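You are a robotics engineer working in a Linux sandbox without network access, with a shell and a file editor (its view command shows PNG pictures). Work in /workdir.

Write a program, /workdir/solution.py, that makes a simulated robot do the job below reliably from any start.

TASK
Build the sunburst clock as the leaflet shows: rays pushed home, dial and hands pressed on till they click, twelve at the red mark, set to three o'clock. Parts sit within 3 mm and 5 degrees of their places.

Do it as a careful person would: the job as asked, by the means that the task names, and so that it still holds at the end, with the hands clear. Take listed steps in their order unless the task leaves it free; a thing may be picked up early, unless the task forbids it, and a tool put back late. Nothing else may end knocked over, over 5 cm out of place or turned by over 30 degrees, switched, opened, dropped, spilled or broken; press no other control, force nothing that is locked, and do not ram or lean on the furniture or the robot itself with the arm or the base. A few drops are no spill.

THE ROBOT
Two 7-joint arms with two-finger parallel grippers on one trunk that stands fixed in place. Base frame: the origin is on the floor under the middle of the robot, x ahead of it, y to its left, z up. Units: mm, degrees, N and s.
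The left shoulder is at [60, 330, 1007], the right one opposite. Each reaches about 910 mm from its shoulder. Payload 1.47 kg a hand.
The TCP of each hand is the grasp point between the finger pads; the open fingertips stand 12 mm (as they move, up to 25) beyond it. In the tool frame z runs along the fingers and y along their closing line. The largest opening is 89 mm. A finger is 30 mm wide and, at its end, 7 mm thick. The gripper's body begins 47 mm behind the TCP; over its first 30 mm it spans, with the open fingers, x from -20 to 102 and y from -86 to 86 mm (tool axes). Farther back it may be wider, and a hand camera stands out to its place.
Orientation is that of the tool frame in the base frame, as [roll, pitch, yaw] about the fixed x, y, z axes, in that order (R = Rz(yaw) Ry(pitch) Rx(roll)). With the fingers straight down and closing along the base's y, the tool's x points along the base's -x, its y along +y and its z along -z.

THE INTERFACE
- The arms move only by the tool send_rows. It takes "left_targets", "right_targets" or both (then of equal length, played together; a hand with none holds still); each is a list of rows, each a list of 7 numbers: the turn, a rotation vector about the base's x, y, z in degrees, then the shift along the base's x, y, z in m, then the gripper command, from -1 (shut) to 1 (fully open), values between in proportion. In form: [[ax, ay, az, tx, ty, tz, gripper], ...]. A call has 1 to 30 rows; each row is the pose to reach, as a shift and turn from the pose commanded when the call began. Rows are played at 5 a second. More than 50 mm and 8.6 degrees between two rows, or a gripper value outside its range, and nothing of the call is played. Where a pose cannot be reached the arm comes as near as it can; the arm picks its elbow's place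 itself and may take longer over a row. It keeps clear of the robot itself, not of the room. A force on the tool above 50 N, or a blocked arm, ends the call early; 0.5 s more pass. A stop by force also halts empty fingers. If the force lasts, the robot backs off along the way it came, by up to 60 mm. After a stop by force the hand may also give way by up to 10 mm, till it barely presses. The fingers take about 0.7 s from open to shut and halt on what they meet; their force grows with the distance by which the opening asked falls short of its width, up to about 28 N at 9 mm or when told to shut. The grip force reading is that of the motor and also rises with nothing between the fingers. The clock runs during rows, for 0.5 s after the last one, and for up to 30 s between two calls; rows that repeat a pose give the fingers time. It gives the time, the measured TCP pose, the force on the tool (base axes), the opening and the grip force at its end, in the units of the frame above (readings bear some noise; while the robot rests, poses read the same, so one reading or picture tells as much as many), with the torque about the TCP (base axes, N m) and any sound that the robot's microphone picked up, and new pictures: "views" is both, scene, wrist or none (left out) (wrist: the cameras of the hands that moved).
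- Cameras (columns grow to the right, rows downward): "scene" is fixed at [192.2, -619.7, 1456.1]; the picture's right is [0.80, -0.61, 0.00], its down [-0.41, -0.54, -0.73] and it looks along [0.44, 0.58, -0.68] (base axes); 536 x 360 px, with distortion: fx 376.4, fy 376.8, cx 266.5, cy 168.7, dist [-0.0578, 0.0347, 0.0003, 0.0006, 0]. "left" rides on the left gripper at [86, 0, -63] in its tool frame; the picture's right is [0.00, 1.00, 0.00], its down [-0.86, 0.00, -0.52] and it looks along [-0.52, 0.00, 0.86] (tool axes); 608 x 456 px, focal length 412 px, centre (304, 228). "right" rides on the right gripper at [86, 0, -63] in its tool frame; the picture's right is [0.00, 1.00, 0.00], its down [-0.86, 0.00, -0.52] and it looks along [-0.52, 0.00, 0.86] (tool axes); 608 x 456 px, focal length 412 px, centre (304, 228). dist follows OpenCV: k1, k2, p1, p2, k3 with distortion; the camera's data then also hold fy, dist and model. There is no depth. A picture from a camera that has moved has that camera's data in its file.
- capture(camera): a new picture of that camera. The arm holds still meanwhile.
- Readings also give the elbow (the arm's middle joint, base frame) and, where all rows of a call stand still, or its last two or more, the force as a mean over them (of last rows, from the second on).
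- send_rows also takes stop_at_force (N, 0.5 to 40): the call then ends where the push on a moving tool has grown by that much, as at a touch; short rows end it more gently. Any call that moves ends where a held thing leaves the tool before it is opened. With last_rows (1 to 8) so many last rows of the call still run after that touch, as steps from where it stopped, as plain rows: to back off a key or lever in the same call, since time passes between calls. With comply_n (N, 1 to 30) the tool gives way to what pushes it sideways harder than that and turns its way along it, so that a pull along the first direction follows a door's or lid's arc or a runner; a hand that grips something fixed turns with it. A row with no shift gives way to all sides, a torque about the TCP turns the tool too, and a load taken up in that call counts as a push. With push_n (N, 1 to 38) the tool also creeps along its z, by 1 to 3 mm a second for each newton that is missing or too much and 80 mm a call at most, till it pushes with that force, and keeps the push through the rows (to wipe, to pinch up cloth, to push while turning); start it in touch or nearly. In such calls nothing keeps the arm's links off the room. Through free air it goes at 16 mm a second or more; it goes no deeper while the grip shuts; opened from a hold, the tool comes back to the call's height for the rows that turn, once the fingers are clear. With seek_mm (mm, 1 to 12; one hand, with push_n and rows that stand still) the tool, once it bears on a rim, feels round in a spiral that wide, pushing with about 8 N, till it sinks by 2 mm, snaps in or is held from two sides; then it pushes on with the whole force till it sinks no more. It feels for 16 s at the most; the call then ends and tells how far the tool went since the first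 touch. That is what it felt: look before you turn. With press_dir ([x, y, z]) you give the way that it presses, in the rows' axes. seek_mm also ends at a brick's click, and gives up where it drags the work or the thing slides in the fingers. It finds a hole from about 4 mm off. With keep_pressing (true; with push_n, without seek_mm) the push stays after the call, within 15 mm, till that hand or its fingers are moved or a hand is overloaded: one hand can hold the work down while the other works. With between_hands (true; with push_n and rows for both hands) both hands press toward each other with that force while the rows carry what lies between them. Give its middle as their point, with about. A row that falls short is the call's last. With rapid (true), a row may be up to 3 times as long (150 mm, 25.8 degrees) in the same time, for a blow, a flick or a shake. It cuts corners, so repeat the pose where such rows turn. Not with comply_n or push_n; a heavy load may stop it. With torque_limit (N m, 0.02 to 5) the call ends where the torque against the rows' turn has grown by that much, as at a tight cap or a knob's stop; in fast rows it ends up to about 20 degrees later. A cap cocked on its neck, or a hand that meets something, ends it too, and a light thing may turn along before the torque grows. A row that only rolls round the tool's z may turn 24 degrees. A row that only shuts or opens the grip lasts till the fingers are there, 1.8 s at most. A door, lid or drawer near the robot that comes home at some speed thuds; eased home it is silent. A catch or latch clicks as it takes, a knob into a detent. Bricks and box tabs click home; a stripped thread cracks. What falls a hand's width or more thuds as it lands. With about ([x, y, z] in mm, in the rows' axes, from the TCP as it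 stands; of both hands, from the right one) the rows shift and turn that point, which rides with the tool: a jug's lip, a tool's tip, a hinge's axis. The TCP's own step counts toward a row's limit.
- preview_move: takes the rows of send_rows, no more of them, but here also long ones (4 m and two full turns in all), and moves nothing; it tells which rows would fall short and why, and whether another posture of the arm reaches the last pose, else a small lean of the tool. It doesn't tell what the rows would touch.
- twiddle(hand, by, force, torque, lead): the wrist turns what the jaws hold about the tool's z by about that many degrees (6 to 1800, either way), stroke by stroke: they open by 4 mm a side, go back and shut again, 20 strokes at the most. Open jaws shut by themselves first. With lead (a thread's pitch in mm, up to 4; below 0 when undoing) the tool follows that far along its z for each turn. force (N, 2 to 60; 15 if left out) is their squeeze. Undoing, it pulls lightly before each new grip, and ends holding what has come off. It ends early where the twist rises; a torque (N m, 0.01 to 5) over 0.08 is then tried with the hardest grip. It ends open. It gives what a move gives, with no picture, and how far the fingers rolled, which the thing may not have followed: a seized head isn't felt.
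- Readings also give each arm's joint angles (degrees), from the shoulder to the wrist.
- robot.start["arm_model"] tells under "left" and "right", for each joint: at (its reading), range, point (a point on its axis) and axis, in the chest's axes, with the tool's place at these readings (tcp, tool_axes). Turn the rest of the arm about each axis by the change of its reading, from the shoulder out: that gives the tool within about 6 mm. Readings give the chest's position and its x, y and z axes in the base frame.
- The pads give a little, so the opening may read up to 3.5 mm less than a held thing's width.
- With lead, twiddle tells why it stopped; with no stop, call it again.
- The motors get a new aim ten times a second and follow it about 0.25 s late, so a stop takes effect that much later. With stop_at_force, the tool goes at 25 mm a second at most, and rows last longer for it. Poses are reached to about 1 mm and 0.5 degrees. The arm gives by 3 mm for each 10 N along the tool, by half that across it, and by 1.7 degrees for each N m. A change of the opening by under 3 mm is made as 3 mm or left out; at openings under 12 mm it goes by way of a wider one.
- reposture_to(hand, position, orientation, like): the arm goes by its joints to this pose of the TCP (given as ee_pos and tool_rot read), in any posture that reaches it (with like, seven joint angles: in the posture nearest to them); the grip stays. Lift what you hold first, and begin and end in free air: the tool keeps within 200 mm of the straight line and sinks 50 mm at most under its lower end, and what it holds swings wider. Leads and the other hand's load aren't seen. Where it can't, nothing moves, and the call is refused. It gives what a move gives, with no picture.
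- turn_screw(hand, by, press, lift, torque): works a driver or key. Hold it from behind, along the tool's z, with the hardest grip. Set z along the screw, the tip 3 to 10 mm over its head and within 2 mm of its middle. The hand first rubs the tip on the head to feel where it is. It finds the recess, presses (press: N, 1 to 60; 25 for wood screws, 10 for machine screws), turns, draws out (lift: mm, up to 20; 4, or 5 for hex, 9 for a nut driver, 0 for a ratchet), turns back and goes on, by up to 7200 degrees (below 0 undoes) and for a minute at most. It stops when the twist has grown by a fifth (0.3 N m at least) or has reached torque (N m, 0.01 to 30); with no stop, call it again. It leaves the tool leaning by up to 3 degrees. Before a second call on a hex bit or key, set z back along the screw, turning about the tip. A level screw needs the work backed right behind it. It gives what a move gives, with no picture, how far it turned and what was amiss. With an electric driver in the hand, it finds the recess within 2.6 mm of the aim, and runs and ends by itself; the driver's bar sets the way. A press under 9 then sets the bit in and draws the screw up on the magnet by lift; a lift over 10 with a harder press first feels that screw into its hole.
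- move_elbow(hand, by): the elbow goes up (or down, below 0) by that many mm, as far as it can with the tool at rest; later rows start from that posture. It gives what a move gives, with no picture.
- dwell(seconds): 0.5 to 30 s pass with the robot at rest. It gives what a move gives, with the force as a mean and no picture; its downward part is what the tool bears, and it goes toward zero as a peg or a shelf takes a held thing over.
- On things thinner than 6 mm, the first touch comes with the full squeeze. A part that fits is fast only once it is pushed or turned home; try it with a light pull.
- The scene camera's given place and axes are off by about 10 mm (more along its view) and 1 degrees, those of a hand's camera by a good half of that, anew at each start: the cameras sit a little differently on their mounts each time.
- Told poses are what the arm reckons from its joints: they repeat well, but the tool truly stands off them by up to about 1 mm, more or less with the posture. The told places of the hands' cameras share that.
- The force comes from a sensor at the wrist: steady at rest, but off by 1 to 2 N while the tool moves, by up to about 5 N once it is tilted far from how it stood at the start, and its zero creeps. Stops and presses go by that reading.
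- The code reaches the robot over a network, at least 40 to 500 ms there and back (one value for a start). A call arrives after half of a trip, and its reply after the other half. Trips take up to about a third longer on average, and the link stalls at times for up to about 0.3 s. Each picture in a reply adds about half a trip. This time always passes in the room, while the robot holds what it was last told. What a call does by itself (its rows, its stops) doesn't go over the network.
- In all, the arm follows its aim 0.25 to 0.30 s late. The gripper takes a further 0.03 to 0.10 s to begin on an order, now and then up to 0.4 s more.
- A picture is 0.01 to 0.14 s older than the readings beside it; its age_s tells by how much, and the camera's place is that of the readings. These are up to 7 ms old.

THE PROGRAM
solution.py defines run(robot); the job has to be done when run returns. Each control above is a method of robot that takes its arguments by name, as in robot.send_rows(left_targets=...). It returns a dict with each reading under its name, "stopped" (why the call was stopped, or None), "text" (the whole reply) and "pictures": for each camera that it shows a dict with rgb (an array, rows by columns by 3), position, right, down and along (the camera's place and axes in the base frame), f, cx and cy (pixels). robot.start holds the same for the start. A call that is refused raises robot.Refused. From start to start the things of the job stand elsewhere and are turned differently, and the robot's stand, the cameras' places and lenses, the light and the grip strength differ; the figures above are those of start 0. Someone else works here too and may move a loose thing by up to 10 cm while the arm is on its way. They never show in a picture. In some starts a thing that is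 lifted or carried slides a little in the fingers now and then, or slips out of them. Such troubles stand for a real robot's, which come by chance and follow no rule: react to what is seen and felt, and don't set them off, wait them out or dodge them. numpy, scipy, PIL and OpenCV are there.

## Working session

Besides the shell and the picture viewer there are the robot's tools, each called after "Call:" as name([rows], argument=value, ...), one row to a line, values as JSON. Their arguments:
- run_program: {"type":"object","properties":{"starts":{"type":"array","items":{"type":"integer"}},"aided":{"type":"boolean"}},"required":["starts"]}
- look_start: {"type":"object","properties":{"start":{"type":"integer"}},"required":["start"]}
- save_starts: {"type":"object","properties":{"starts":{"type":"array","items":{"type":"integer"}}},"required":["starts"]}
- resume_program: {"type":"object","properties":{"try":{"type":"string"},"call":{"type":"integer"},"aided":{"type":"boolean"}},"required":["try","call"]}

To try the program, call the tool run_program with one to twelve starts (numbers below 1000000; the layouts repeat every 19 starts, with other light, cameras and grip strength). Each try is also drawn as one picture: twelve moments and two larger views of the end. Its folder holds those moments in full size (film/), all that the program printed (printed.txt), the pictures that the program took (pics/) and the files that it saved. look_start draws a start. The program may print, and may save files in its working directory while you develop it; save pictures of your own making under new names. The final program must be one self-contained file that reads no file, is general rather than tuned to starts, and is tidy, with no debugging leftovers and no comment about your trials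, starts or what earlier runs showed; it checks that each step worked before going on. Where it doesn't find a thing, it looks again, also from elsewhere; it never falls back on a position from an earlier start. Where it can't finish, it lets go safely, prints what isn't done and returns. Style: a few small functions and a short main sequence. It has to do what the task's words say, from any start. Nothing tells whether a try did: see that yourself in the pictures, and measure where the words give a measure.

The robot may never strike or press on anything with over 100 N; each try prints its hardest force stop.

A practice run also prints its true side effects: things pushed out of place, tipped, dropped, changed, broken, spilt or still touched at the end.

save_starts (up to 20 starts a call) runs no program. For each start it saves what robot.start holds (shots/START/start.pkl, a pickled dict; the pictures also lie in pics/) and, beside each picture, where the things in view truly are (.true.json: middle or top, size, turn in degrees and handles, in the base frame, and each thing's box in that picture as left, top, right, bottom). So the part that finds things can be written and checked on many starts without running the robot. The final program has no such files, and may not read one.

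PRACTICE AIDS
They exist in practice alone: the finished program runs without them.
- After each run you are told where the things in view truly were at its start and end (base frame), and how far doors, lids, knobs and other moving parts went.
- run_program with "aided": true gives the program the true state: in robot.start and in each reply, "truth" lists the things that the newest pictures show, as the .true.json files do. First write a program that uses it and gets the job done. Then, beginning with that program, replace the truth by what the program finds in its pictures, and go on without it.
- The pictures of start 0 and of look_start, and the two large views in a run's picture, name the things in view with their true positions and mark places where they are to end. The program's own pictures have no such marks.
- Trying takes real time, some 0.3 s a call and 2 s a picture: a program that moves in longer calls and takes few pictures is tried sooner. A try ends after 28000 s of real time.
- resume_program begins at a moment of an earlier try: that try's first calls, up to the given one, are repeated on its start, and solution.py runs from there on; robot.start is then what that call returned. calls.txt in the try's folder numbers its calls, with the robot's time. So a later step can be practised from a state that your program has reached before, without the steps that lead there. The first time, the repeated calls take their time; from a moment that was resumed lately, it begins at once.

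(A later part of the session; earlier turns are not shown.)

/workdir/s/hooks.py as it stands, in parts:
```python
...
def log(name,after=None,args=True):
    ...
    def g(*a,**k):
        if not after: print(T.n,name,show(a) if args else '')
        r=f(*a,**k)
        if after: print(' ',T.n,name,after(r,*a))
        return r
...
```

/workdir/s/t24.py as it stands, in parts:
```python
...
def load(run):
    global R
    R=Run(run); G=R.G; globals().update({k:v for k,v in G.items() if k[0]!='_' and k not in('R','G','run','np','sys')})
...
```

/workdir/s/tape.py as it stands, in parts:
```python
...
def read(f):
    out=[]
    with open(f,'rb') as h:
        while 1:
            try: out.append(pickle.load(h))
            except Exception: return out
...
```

View /workdir/w/a.png

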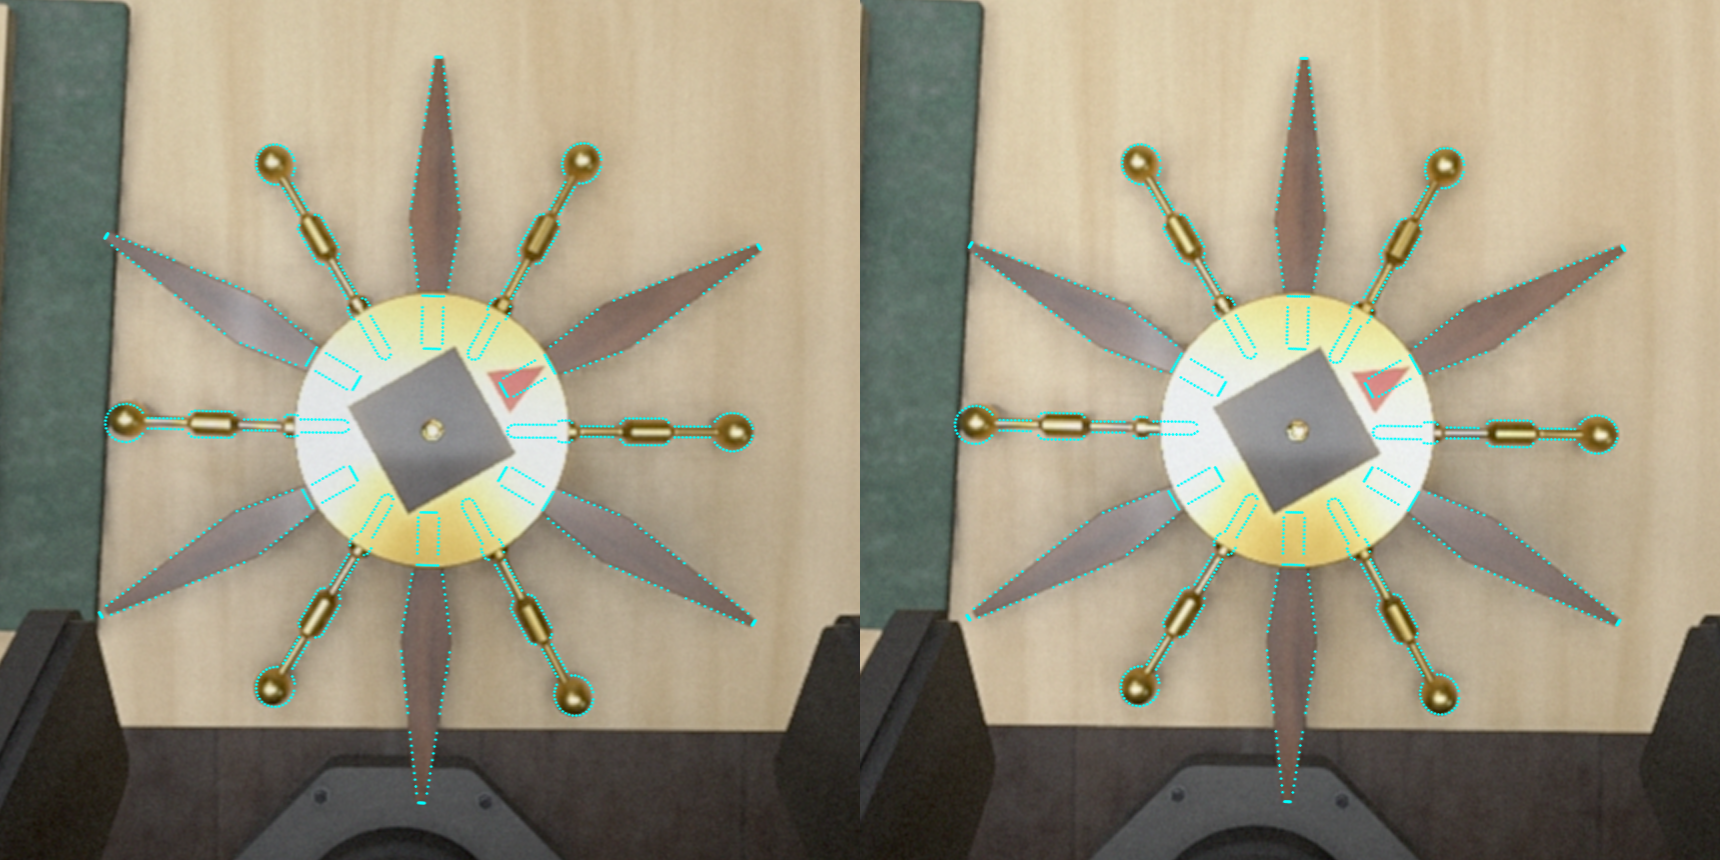

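```bash
cd /workdir/s; cat > t32.py <<'E'
import tape,numpy as np
from scipy.spatial.transform import Rotation as Ro
from scipy.optimize import least_squares
np.set_printoptions(precision=1,suppress=True,linewidth=200)
t=tape.read('/workdir/runs/036_start142/tape.pkl'); s=t[0][2]; M=s['arm_model']['left']
J=M['joints'] if 'joints' in M else M
print([ (j['range']) for j in J])
def fk(q):
    R=np.eye(3); p=np.zeros(3)
    for j,a in zip(J,q):
        r=Ro.from_rotvec(np.array(j['axis'])*np.radians(a-j['at'])).as_matrix(); c=np.array(j['point'])
        p=p+R@(c-r@c); R=R@r
    return p+R@np.array(M['tcp'])+[0,0,1007], R@np.array(M['tool_axes']).T
lo=np.array([max(j['range'][0],-400) for j in J],float); hi=np.array([min(j['range'][1],400) for j in J],float)
for z in (755,800,825):
  out=[]
  for d in (690,705,715,722,730,740):
    goal=np.array([60+d*np.cos(-.57),330+d*np.sin(-.57),z])
    f=least_squares(lambda q:np.r_[fk(q)[0]-goal,200*(fk(q)[1][:,2]-[0,0,-1]),q[2]*.01],[30,50,0,60,0,60,0],bounds=(lo,hi))
    out.append(f'{d}: J4 {f.x[3]:.0f} err {np.linalg.norm(f.fun[:6]):.1f}')
  print(z,*out,sep=' | ')
# forces after nudges
import re
for run in ('036_start117','036_start126','036_start134'):
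    t=tape.read(f'/workdir/runs/{run}/tape.pkl'); L=open(f'/workdir/runs/{run}/log.txt').read()
    for m in list(re.finditer(r'\n(\d+) nudge_ray  (\w+) \w+ (\d+) (\S+)\n(?:.*\n)*?  (\d+) close_on (\w+).*tilt (\[.*?\])',L))[:12]:
        n=int(m[5]); a=m[6]; g=lambda i,k:np.array(t[i][2][f'{a}_{k}'])
        print(run[-3:],m[1],m[2],m[3],m[4],a,m[7],'before',g(n-1,'wrist_force'),'gripped',g(n,'wrist_force'),'pushed',g(n+1,'wrist_force'),'moved',g(n+1,'ee_pos')-g(n,'ee_pos'))
E
python t32.py
```

```text
Traceback (most recent call last):
  File "/workdir/s/t32.py", line 7, in <module>
    print([ (j['range']) for j in J])
             ~^^^^^^^^^
TypeError: string indices must be integers, not 'str'
```

```bash
cd /workdir/s; python -c "
import tape
t=tape.read('/workdir/runs/036_start142/tape.pkl'); print(str(t[0][2]['arm_model']['left'])[:1500])"
```

```text
{'at': [41.09, -8.44, -12.06, 111.05, -2.06, 77.35, -150.56], 'range': [[-175.0, 175.0], [-116.0, 118.0], [-175.0, 175.0], [-3.0, 181.0], [-175.0, 175.0], [-95.0, 178.0], [-175.0, 175.0]], 'point': [[60.0, 330.0, 0.0], [60.0, 330.0, 0.0], [27.6, 358.3, 289.8], [73.1, 333.2, 297.4], [379.7, 162.1, 297.1], [379.7, 162.1, 297.1], [445.8, 125.0, 199.9]], 'axis': [[0.0, 0.0, -1.0], [0.6573, 0.7537, 0.0], [0.1107, -0.0965, -0.9892], [0.487, 0.8729, -0.0307], [-0.8483, 0.481, 0.2213], [0.4941, 0.8694, 0.0044], [-0.0001, -0.005, 1.0]], 'slides': [False, False, False, False, False, False, False], 'tcp': [445.8, 125.8, 50.1], 'tool_axes': [[-1.0, 0.0029, -0.0001], [0.0029, 1.0, 0.005], [0.0001, 0.005, -1.0]]}
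```

```bash
cd /workdir/s; sed -i "s/^J=M.*/J=[dict(at=a,range=b,point=c,axis=d) for a,b,c,d in zip(M['at'],M['range'],M['point'],M['axis'])]/; /^print(\[ (j/d" t32.py; python t32.py
```

```text
755 | 690: J4 61 err 0.0 | 705: J4 51 err 0.0 | 715: J4 43 err 0.0 | 722: J4 34 err 0.0 | 730: J4 23 err 3.2 | 740: J4 23 err 9.6
800 | 690: J4 60 err 0.0 | 705: J4 51 err 0.0 | 715: J4 42 err 0.0 | 722: J4 31 err 0.0 | 730: J4 23 err 3.9 | 740: J4 23 err 10.2
825 | 690: J4 59 err 0.0 | 705: J4 49 err 0.0 | 715: J4 39 err 0.0 | 722: J4 23 err 0.2 | 730: J4 23 err 5.2 | 740: J4 23 err 11.4
117 696 brass 210 5.9 left [-0.1 -0. ] before [-0.6 -0.5  1.5] gripped [-0.3 -0.8  1.7] pushed [-0.4  1.4  1.5] moved [ 1.7 -6.1 -0.1]
117 708 brass 270 4.6 right [-0.  0.] before [0.6 0.2 0. ] gripped [0.7 0.4 0.1] pushed [-1.6  0.8  0.6] moved [ 4.9 -1.7  0.1]
117 770 brass 150 1.3 left [-0.1  0.1] before [-0.6 -0.6  1.4] gripped [-0.4 -0.6  1.4] pushed [-0.8  1.9  1.7] moved [ 0.6 -2.   0. ]
117 792 brass 90 3.1 left [ 10.8 -16.8] before [-0.7 -0.4  1.2] gripped [-0.5 -0.7  1.3] pushed [1.3 1.  1.3] moved [-3.7 -2.1  0.1]
117 803 walnut 180 2.7 left [-0.2  0.1] before [-0.5 -0.4  1.3] gripped [-0.2  0.   1.3] pushed [-1.4  1.6  1.8] moved [ 1.7 -2.8 -0.2]
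117 814 brass 150 4.1 left [-0.4 -0. ] before [-0.7 -0.3  1.4] gripped [-0.7 -0.3  1.4] pushed [-1.1  1.9  1.5] moved [ 0.9 -4.3  0. ]
117 825 brass 210 5.0 left [ 0.1 -0.2] before [-0.4 -0.3  1.5] gripped [-0.5 -0.3  1.5] pushed [-1.5  0.2  1.5] moved [ 6.1 -2.9  0.2]
117 836 walnut 180 2.8 left [ 0.3 -0.3] before [-0.5 -0.2  1.6] gripped [-0.3 -0.2  1.6] pushed [-0.9  1.8  1.9] moved [ 1.9 -3.5  0.1]
117 847 brass 210 4.1 left [0.  0.1] before [-0.4 -0.1  1.4] gripped [0.  0.1 1.7] pushed [-2.3  0.9  2.3] moved [ 4.3 -2.6  0. ]
117 858 brass 150 7.4 left [-0.2 -0. ] before [-0.7 -0.1  1.4] gripped [-0.7 -0.2  1.5] pushed [-0.8  0.3  1.3] moved [ 0.3 -8.9  0.2]
117 869 walnut 120 1.6 left [ 8.7 -4.6] before [-0.7 -0.1  1.7] gripped [-0.8 -0.1  2. ] pushed [-0.2  2.6  3.4] moved [-0.2 -1.9  0.3]
117 890 brass 90 3.4 left [ 12.1 -21.9] before [-0.6  0.2  1.5] gripped [-0.8  0.   3.5] pushed [2.1 0.7 3.7] moved [-3.9 -1.3 -0.1]
126 163 walnut 120 3.5 right [-0.1  0.3] before [-0.3 -0.5 -0.3] gripped [-0.3 -0.8 -0.1] pushed [-1.4 -0.8  0.3] moved [4.9 0.8 0. ]
126 372 walnut 0 2.5 right [-0.2  0. ] before [ 0.2 -0.4 -0.5] gripped [ 0.3 -0.3 -0.5] pushed [-0.1 -1.7 -1.1] moved [1.7 3.2 0.2]
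126 611 brass 270 3.7 left [-0.3  0. ] before [-0.5 -0.8  0.3] gripped [-0.5 -0.5  0.5] pushed [-1.4  1.2  0.8] moved [ 1.2 -4.8  0.2]
126 675 brass 210 4.4 left [ 0.1 -0.1] before [-0.6 -0.6  0.5] gripped [-0.5 -0.6  0.5] pushed [-0.6  1.7  0.5] moved [ 1.5 -5.2  0.2]
126 740 brass 150 2.3 left [0.3 0.1] before [-0.5 -0.6  0.4] gripped [-0.5 -0.5  0.6] pushed [-0.4  1.7  1. ] moved [ 0.6 -2.3  0.4]
126 762 brass 30 3.6 right [-0.  -0.1] before [ 0.5 -0.2 -1.4] gripped [ 0.6 -0.3 -1.4] pushed [ 2.4 -1.4 -0.8] moved [-3.9  1.8 -0.1]
126 771 brass 90 4.9 left [-0.1  0. ] before [-0.4 -0.6  0.8] gripped [-0.6 -0.6  0.8] pushed [1.2 0.8 0.5] moved [-5.4 -2.5  0.3]
126 1009 brass 30 2.9 right [0.3 0.2] before [-0.4 -0.1 -1. ] gripped [-0.1  0.1 -1.1] pushed [ 2.4 -0.7  0.5] moved [-3.   1.2  0.1]
134 409 walnut 0 1.9 right [-0.2 -0.2] before [ 0.   0.1 -0.2] gripped [-0.4  0.4 -0.6] pushed [-0.7 -1.7 -0.1] moved [1.7 1.8 0. ]
134 705 brass 270 3.6 right [ 0.  -0.2] before [-0.1  0.1 -0.4] gripped [ 0.   0.  -0.5] pushed [-2.   1.1  0. ] moved [ 4.3 -1.7  0.3]
134 714 brass 210 3.7 left [ 0.  -0.2] before [-0.1 -0.8  0.2] gripped [-0.2 -0.9  0.1] pushed [-0.8  0.8  0.4] moved [ 0.8 -4.3  0.1]
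134 791 walnut 180 3.2 right [-0.  -0.1] before [ 0.4 -0.2 -0.2] gripped [0.  0.1 0. ] pushed [-0.4  0.7 -0.6] moved [ 1.9 -4.2  0.2]
134 800 brass 210 5.8 right [-0.  -0.2] before [ 0.5 -0.3 -0.3] gripped [ 0.5 -0.3  0. ] pushed [-1.8  0.9 -0.2] moved [ 5.6 -3.  -0.1]
134 809 brass 150 4.2 left [ 0.1 -0.1] before [ 0.1 -0.4  0. ] gripped [-0.2 -0.5 -0.1] pushed [0.2 0.2 0. ] moved [ 0.1 -4.9  0.2]
134 821 brass 90 1.3 right [ 0.3 -0.1] before [ 0.6 -0.2 -0.4] gripped [ 0.6 -0.2 -0.5] pushed [ 2.   0.7 -0.5] moved [-2.1 -1.3  0.3]
```

```bash
cd /workdir/runs; grep -nE "fetch_ray|slide_free|way_out|Trying|find walnut|!|tip_over|close_on left walnut" 036_start129/log.txt | cut -d: -f2- | cut -c1-150 | tail -48; cd ../s; python - <<'E'
import tape
t=tape.read('/workdir/runs/036_start129/tape.pkl'); last=None
for n,e in enumerate(t):
    for x in e[2].get('truth') or []:
        if x['name']=='short hour hand' and e[2]['pictures'] and x['centre']!=last: last=x['centre']; print(n,last,x['yaw'])
E
```

```text
385 fetch_ray  left walnut ray 300
  389 find walnut ray  <[696.3  48.  742.5] h153.2 t[0.1 0.1] s0.88> err [-0.3  0.2  0.5] 0.2
389 slide_free  left walnut ray <[696.3  48.  742.5] h153.2 t[0.1 0.1] s0.88>
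  389 way_out [-19.3  -5.2   0. ]
    391 ! stopped in row 11 (left hand): the force on the tool changed by as much as   
  398 find walnut ray  <[689.7  46.7 742.3] h153.0 t[0.2 0.2] s0.90> err [0.1 0.7 0.3] -0.0
    401 ! stopped in row 12 (left hand): the force on the tool changed by as much as   
Trying again: the fingers met something on the way to the walnut ray
406 fetch_ray  left walnut ray 300
  410 find walnut ray  <[689.7  46.5 742.6] h152.9 t[-0.  -0.1] s0.89> err [0.  1.  0.6] -0.1
410 slide_free  left walnut ray <[689.7  46.5 742.6] h152.9 t[-0.  -0.1] s0.89>
  410 way_out [-19.3  -5.2   0. ]
    412 ! stopped in row 13 (left hand): the force on the tool changed by as much as   
  419 find walnut ray  <[680.7  44.3 750.1] h152.1 t[1.1 2. ] s0.82> err [1.2 0.6 8.1] 0.1
    422 ! stopped in row 14 (left hand): the force on the tool changed by as much as   
Trying again: the fingers met something on the way to the walnut ray
427 fetch_ray  left walnut ray 300
  431 find walnut ray  <[681.8  44.  742.6] h151.9 t[ 0.  -0.1] s0.88> err [0.1 0.3 0.6] -0.1
431 slide_free  left walnut ray <[681.8  44.  742.6] h151.9 t[ 0.  -0.1] s0.88>
  431 way_out [-19.3  -5.2   0. ]
    433 ! stopped in row 12 (left hand): the force on the tool changed by as much as   
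  440 find walnut ray  <[673.7  41.7 742.9] h151.0 t[ 0.  -0.1] s0.90> err [0.1 0.5 0.9] 0.0
    443 ! stopped in row 12 (left hand): the force on the tool changed by as much as   
Trying again: the fingers met something on the way to the walnut ray
448 fetch_ray  left walnut ray 300
  452 find walnut ray  <[673.6  41.6 742.5] h151.0 t[ 0. -0.] s0.90> err [0.1 0.7 0.5] -0.0
452 slide_free  left walnut ray <[673.6  41.6 742.5] h151.0 t[ 0. -0.] s0.90>
  452 way_out [-19.3   5.2   0. ]
    454 ! stopped in row 12 (left hand): the force on the tool changed by as much as   
  460 find walnut ray  <[663.5  45.6 742.8] h151.5 t[ 0.1 -0.1] s0.89> err [-0.7  0.4  0.8] -0.5
    463 ! stopped in row 12 (left hand): the force on the tool changed by as much as   
Trying again: the fingers met something on the way to the walnut ray
468 fetch_ray  left walnut ray 300
  472 find walnut ray  <[663.3  45.6 742.8] h151.5 t[ 0.1 -0. ] s0.89> err [0.4 0.9 0.8] -0.5
472 slide_free  left walnut ray <[663.3  45.6 742.8] h151.5 t[ 0.1 -0. ] s0.89>
  472 way_out [-19.3  -5.2   0. ]
    474 ! stopped in row 12 (left hand): the force on the tool changed by as much as   
  481 find walnut ray  <[656.8  42.9 742.9] h150.9 t[ 0.1 -0.2] s0.89> err [0.1 0.3 0.9] -0.1
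    484 ! stopped in row 11 (left hand): the force on the tool changed by as much as   
Trying again: the fingers met something on the way to the walnut ray
490 fetch_ray  left walnut ray 300
  494 find walnut ray  <[656.7  42.7 742.9] h150.8 t[ 0.1 -0.1] s0.90> err [0.1 0.5 0.9] -0.2
494 slide_free  left walnut ray <[656.7  42.7 742.9] h150.8 t[ 0.1 -0.1] s0.90>
  494 way_out [-19.3   5.2   0. ]
    496 ! stopped in row 13 (left hand): the force on the tool changed by as much as   
  502 find walnut ray  <[645.8  47.5 742.6] h151.3 t[0.2 0. ] s0.89> err [ 0.3 -0.3  0.6] 0.3
    505 ! stopped in row 12 (left hand): the force on the tool changed by as much as   
Trying again: the fingers met something on the way to the walnut ray
0 [626.0, 273.0, 742.0] -4.0
375 [565.0, 208.0, 742.0] -18.0
396 [563.0, 207.0, 742.0] -18.0
417 [560.0, 207.0, 742.0] -20.0
438 [556.0, 207.0, 742.0] -21.0
479 [554.0, 206.0, 742.0] -22.0
```

```bash
cd /workdir/s; awk '$1+0>=318 && $1+0<=385' ../runs/036_start129/log.txt | cut -c1-190 | head -40; python rp.py 036_start129 318 -392
```

```text
  318 close_on left drum gap 9.9 off [-0.3  0.1  0.2] tilt [-18.4  -7.1] j [ 26  45  13  90   4  30 -37]
    323 reposture left [ 556.1 -106.4 1024.8] [ 74  24 -33  90 -12  48  52] > [ 61  21 -16  90 -21  50  57] [-0.2  0.1  0.3]
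  324 find drum  <[ 595.6 -108.5  752.1] h121.5 t[-0.  0.] s0.98> err [ 0.7  0.1 -1.9] 0.5
    324 see drum <[ 595.6 -108.4  753.8] h121.5 t[-0. -0.] s0.98> moved [ 0.  -0.  -0.1] err [ 0.7  0.1 -0.2] 0.5
  324 inspect 0:-0.0 60:-0.9 120:0.6 180:-0.8 240:0.1 | true 0:0.3 60:-1.0 120:-0.4 180:0.0 240:2.0
  324 inspect  | true 
324 fit_ray  left walnut ray 300
324 fetch_ray  left walnut ray 300
  328 find walnut ray  <[788.2 167.  751.5] h-93.7 t[-1.5  0.1] s0.88> err [-1.  -0.4 -0.5] 0.3
    330 see walnut ray <[788.4 166.7 752.5] h-93.8 t[-0.2  0.4] s0.85> moved [0.3 0.2 1. ] err [-0.7 -0.2  0.5] 0.2
  332 close_on left walnut ray gap 24.9 off [ 0.3  0.1 -0. ] tilt [-1.  -8.4] j [ 12  66   1  48  -2  57 -80]
    333 ! stopped in row 2 (left hand): the held thing left the tool; the commanded p  
    334 force [-0.3 -0.2  0. ] tcp [785.7 166.9 821. ] | other [-0.8 -0.4 -0.2] [ 589.6 -449.3  950.1]
  340 find drum  <[ 595.5 -108.4  752.2] h121.5 t[-0.  0.] s0.97> err [ 0.8  0.1 -1.8] 0.5
    340 see drum <[ 595.5 -108.4  753.8] h121.5 t[-0. -0.] s0.97> moved [ 0.  -0.  -0.1] err [ 0.8  0.1 -0.2] 0.5
  340 inspect 0:0.0 60:-0.7 120:0.6 180:-0.8 240:0.2 | true 0:0.3 60:-1.0 120:-0.4 180:0.0 240:2.0
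  340 inspect  | true 
340 fit_ray  left walnut ray 300
340 fetch_ray  left walnut ray 300
  344 find walnut ray  <[799.4 157.6 741.8] h163.5 t[0.4 1.1] s0.90> err [ 0.2  0.1 -0.2] 0.5
    346 see walnut ray <[799.5 157.6 739.4] h163.3 t[1.4 2.6] s0.87> moved [-0.2  0.1 -2.3] err [ 0.1  0.1 -2.6] 0.3
    347 ! stopped in row 10 (left hand): the force on the tool changed by as much as   
  352 find drum  <[ 595.6 -108.9  752.1] h121.5 t[-0.  0.] s0.98> err [ 0.3  0.3 -1.9] 0.5
    352 see drum <[ 595.6 -108.9  753.8] h121.4 t[-0. -0.] s0.98> moved [ 0.   0.  -0.1] err [ 0.3  0.3 -0.2] 0.4
  352 inspect 0:-0.1 60:-0.8 120:0.5 180:-0.8 240:-0.1 | true 0:0.3 60:-1.0 120:-0.4 180:0.0 240:2.0
  352 inspect  | true 
352 fit_ray  left walnut ray 300
352 fetch_ray  left walnut ray 300
  356 find walnut ray  <[799.6 157.6 741.5] h163.5 t[0.4 1.2] s0.90> err [ 0.   0.1 -0.5] 0.5
    358 see walnut ray <[799.6 157.5 739.9] h163.4 t[0.9 2.6] s0.89> moved [-0.1  0.1 -1.6] err [-0.   0.2 -2.1] 0.4
    359 ! stopped in row 10 (left hand): the force on the tool changed by as much as   
  364 find drum  <[ 595.7 -108.7  752.3] h121.5 t[-0.  0.] s0.97> err [ 0.4  0.1 -1.7] 0.5
    364 see drum <[ 595.7 -108.6  753.8] h121.5 t[-0. -0.] s0.97> moved [ 0.  -0.  -0.1] err [ 0.4  0.1 -0.2] 0.5
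  364 inspect 0:0.0 60:-1.1 120:0.6 180:-0.7 240:0.1 | true 0:0.3 60:-1.0 120:-0.4 180:0.0 240:2.0
  364 inspect  | true 
364 fit_ray  left walnut ray 300
364 fetch_ray  left walnut ray 300
  368 find walnut ray  <[799.4 157.5 741.8] h163.4 t[0.4 1.2] s0.90> err [ 0.2  0.2 -0.2] 0.4
368 slide_free  left walnut ray <[799.4 157.5 741.8] h163.4 t[0.4 1.2] s0.90>
  368 way_out [-113.1 -113.1    0. ]
```

View /workdir/w/a.png

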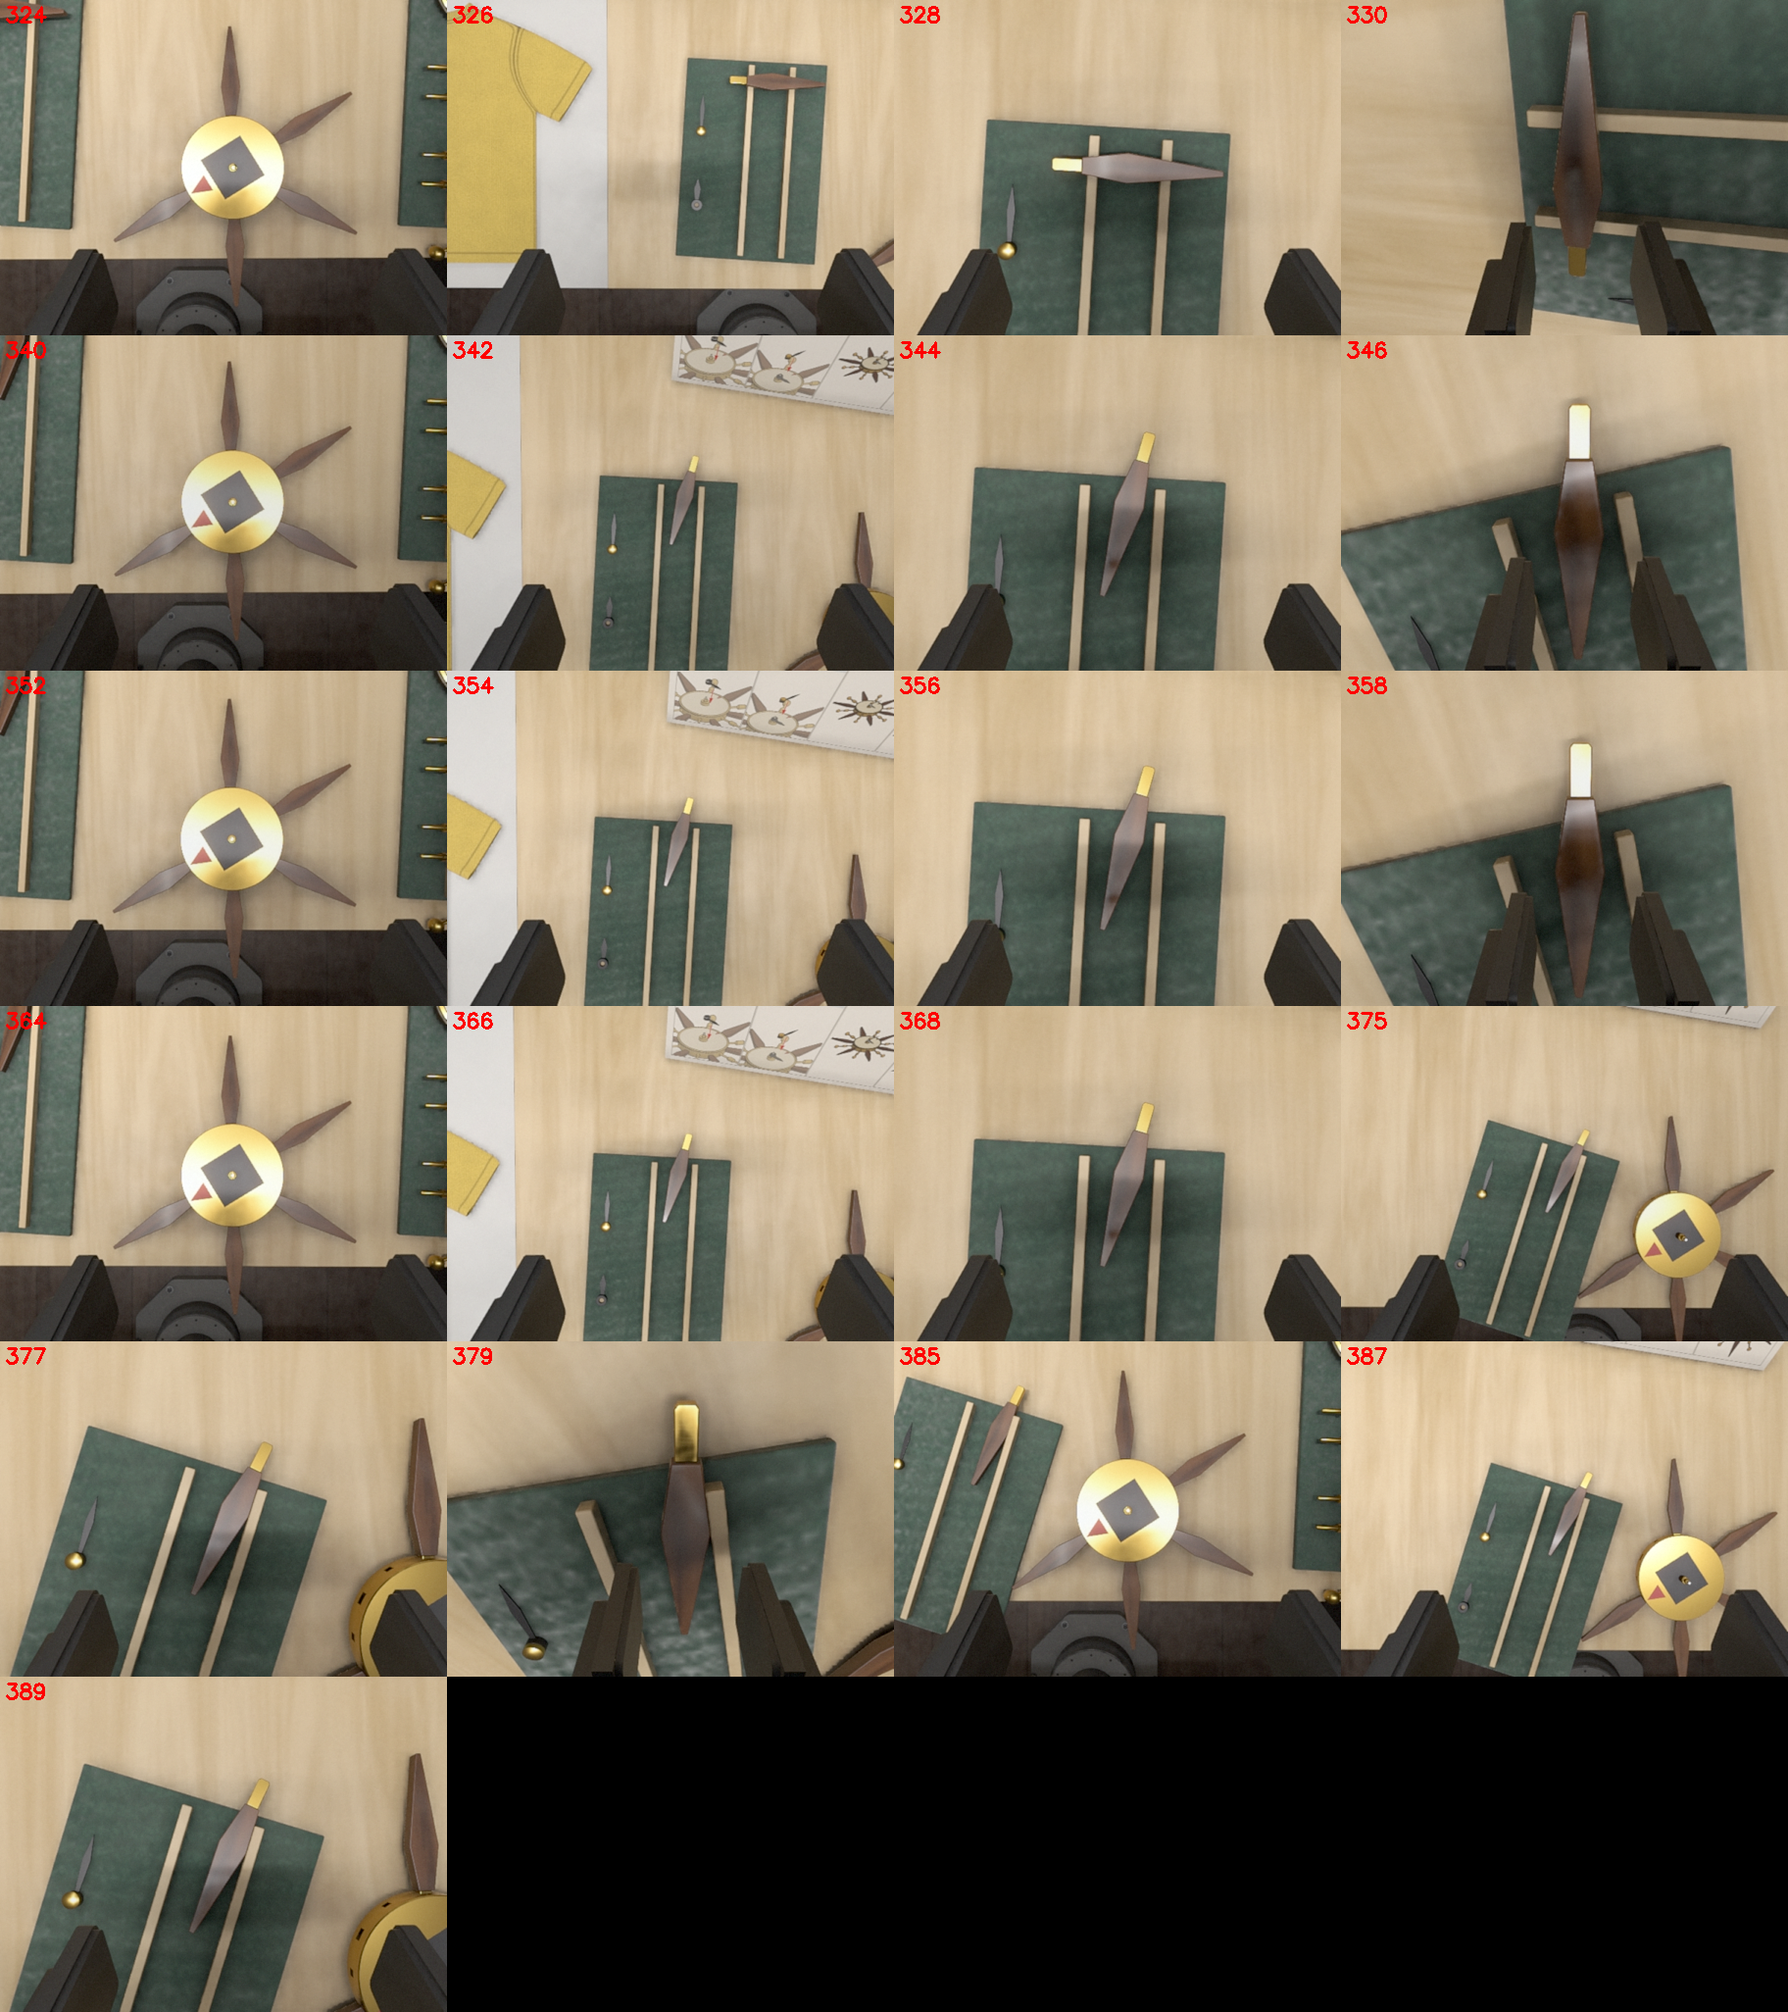

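```bash
cd /workdir/runs; for f in 02[3-9]*/log.txt 03[0126]*/log.txt; do awk -v f=$f '/close_on/{c=$0} /left the tool|has slipped/{print f, substr($0,1,32), "|", substr(c,1,95)}' $f; done | cut -c1-175; cd ../s; python - <<'E'
import tape,glob,numpy as np
for run,n in (('036_start129',333),('031_start99',297)):
    t=tape.read(f'/workdir/runs/{run}/tape.pkl')
    print(t[n][2]['stopped'], t[n][2]['left_ee_pos'], t[n-1][2]['left_ee_pos'], t[n][2]['left_finger_gap'], len(t[n][1]['left_targets']))
print([x for x in t[0][2]['truth'] if 'rest' in x['name']])
for r in glob.glob('/workdir/shots/*/pics/*.true.json')[:40]:
    import json
    for x in json.load(open(r)) if isinstance(json.load(open(r)),list) else json.load(open(r)).get('things',[]):
        if 'rest' in x['name']: print(x); break
E
```

```text
025_start67/log.txt     270 ! stopped in row 2 (left |   269 close_on left walnut ray gap 24.1 off [-0.2 -0.2 -0.5] tilt [ 0. -0.] j7 -56.9
026_start14/log.txt     32 ! stopped in row 2 (right |   31 close_on right brass rod gap 12.0 off [-0.1  1.1  0. ] tilt [-12.8   4.1] j [ 29  37 -22 1
027_start17/log.txt     23 ! stopped in row 7 (right |   21 close_on right brass rod gap 12.0 off [-0.4 -0.3 -0.6] tilt [-3.8  0. ] j [ 17  17 -19 136
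028_start15/log.txt     151 ! stopped in row 1 (left |   128 close_on right drum gap 9.9 off [0.1 0.  0.3] tilt [ 17.4 -10.3] j [ -4  30  24 119   6  
028_start17/log.txt     47 ! stopped in row 7 (left  |   46 close_on left drum gap 9.6 off [0.4 0.7 0.3] tilt [ -9.8 -17. ] j [ 18  33  10 112 -14  17
028_start17/log.txt     181 ! stopped in row 14 (lef |   179 close_on left walnut ray gap 24.1 off [ 0.   0.3 -0.4] tilt [ 0.6 -0.3] j [  5  38  -3  9
030_start17/log.txt     47 ! stopped in row 7 (left  |   46 close_on left drum gap 9.6 off [0.4 0.7 0.3] tilt [ -9.8 -17. ] j [ 18  33  10 112 -14  17
030_start17/log.txt     181 ! stopped in row 14 (lef |   179 close_on left walnut ray gap 24.1 off [ 0.   0.3 -0.4] tilt [ 0.6 -0.3] j [  5  38  -3  9
031_start102/log.txt     60 ! stopped in row 2 (left  |   59 close_on left walnut ray gap 24.0 off [0.5 0.7 0.5] tilt [-0.5  0.4] j [   3   25   -6  11
031_start108/log.txt     736 ! stopped in row 5 (righ |   734 close_on right brass rod gap 12.3 off [-0.5  0.4  0.4] tilt [-1.1 -0.2] j [ 1 46 -5 83  3
031_start95/log.txt     47 ! stopped in row 6 (left  |   46 close_on left drum gap 10.1 off [-0.  -0.5  0.6] tilt [-15.7 -12.6] j [ -6  63  56  85 -62
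031_start97/log.txt     65 ! stopped in row 15 (left |   63 close_on left walnut ray gap 24.1 off [-0.1  0.1 -0.2] tilt [ 0.5 -0.1] j [-31  35  44 116
031_start99/log.txt     297 ! stopped in row 4 (left |   295 close_on left walnut ray gap 23.9 off [ 0.   0.3 -0.1] tilt [ 0.3 -0.1] j [  8  59  -2  5
036_start129/log.txt     333 ! stopped in row 2 (left |   332 close_on left walnut ray gap 24.9 off [ 0.3  0.1 -0. ] tilt [-1.  -8.4] j [ 12  66   1  4
036_start129/log.txt Trying again: stopped in row 2 ( |   332 close_on left walnut ray gap 24.9 off [ 0.3  0.1 -0. ] tilt [-1.  -8.4] j [ 12  66   1  4
stopped in row 2 (left hand): the held thing left the tool; the commanded pose is now the measured one [785.7, 166.9, 821.1] [785.6, 167.0, 773.3] 0.0 2
stopped in row 4 (left hand): the held thing left the tool; the commanded pose is now the measured one [733.3, 213.5, 820.2] [748.0, 245.1, 820.2] 0.0 19
[]
```

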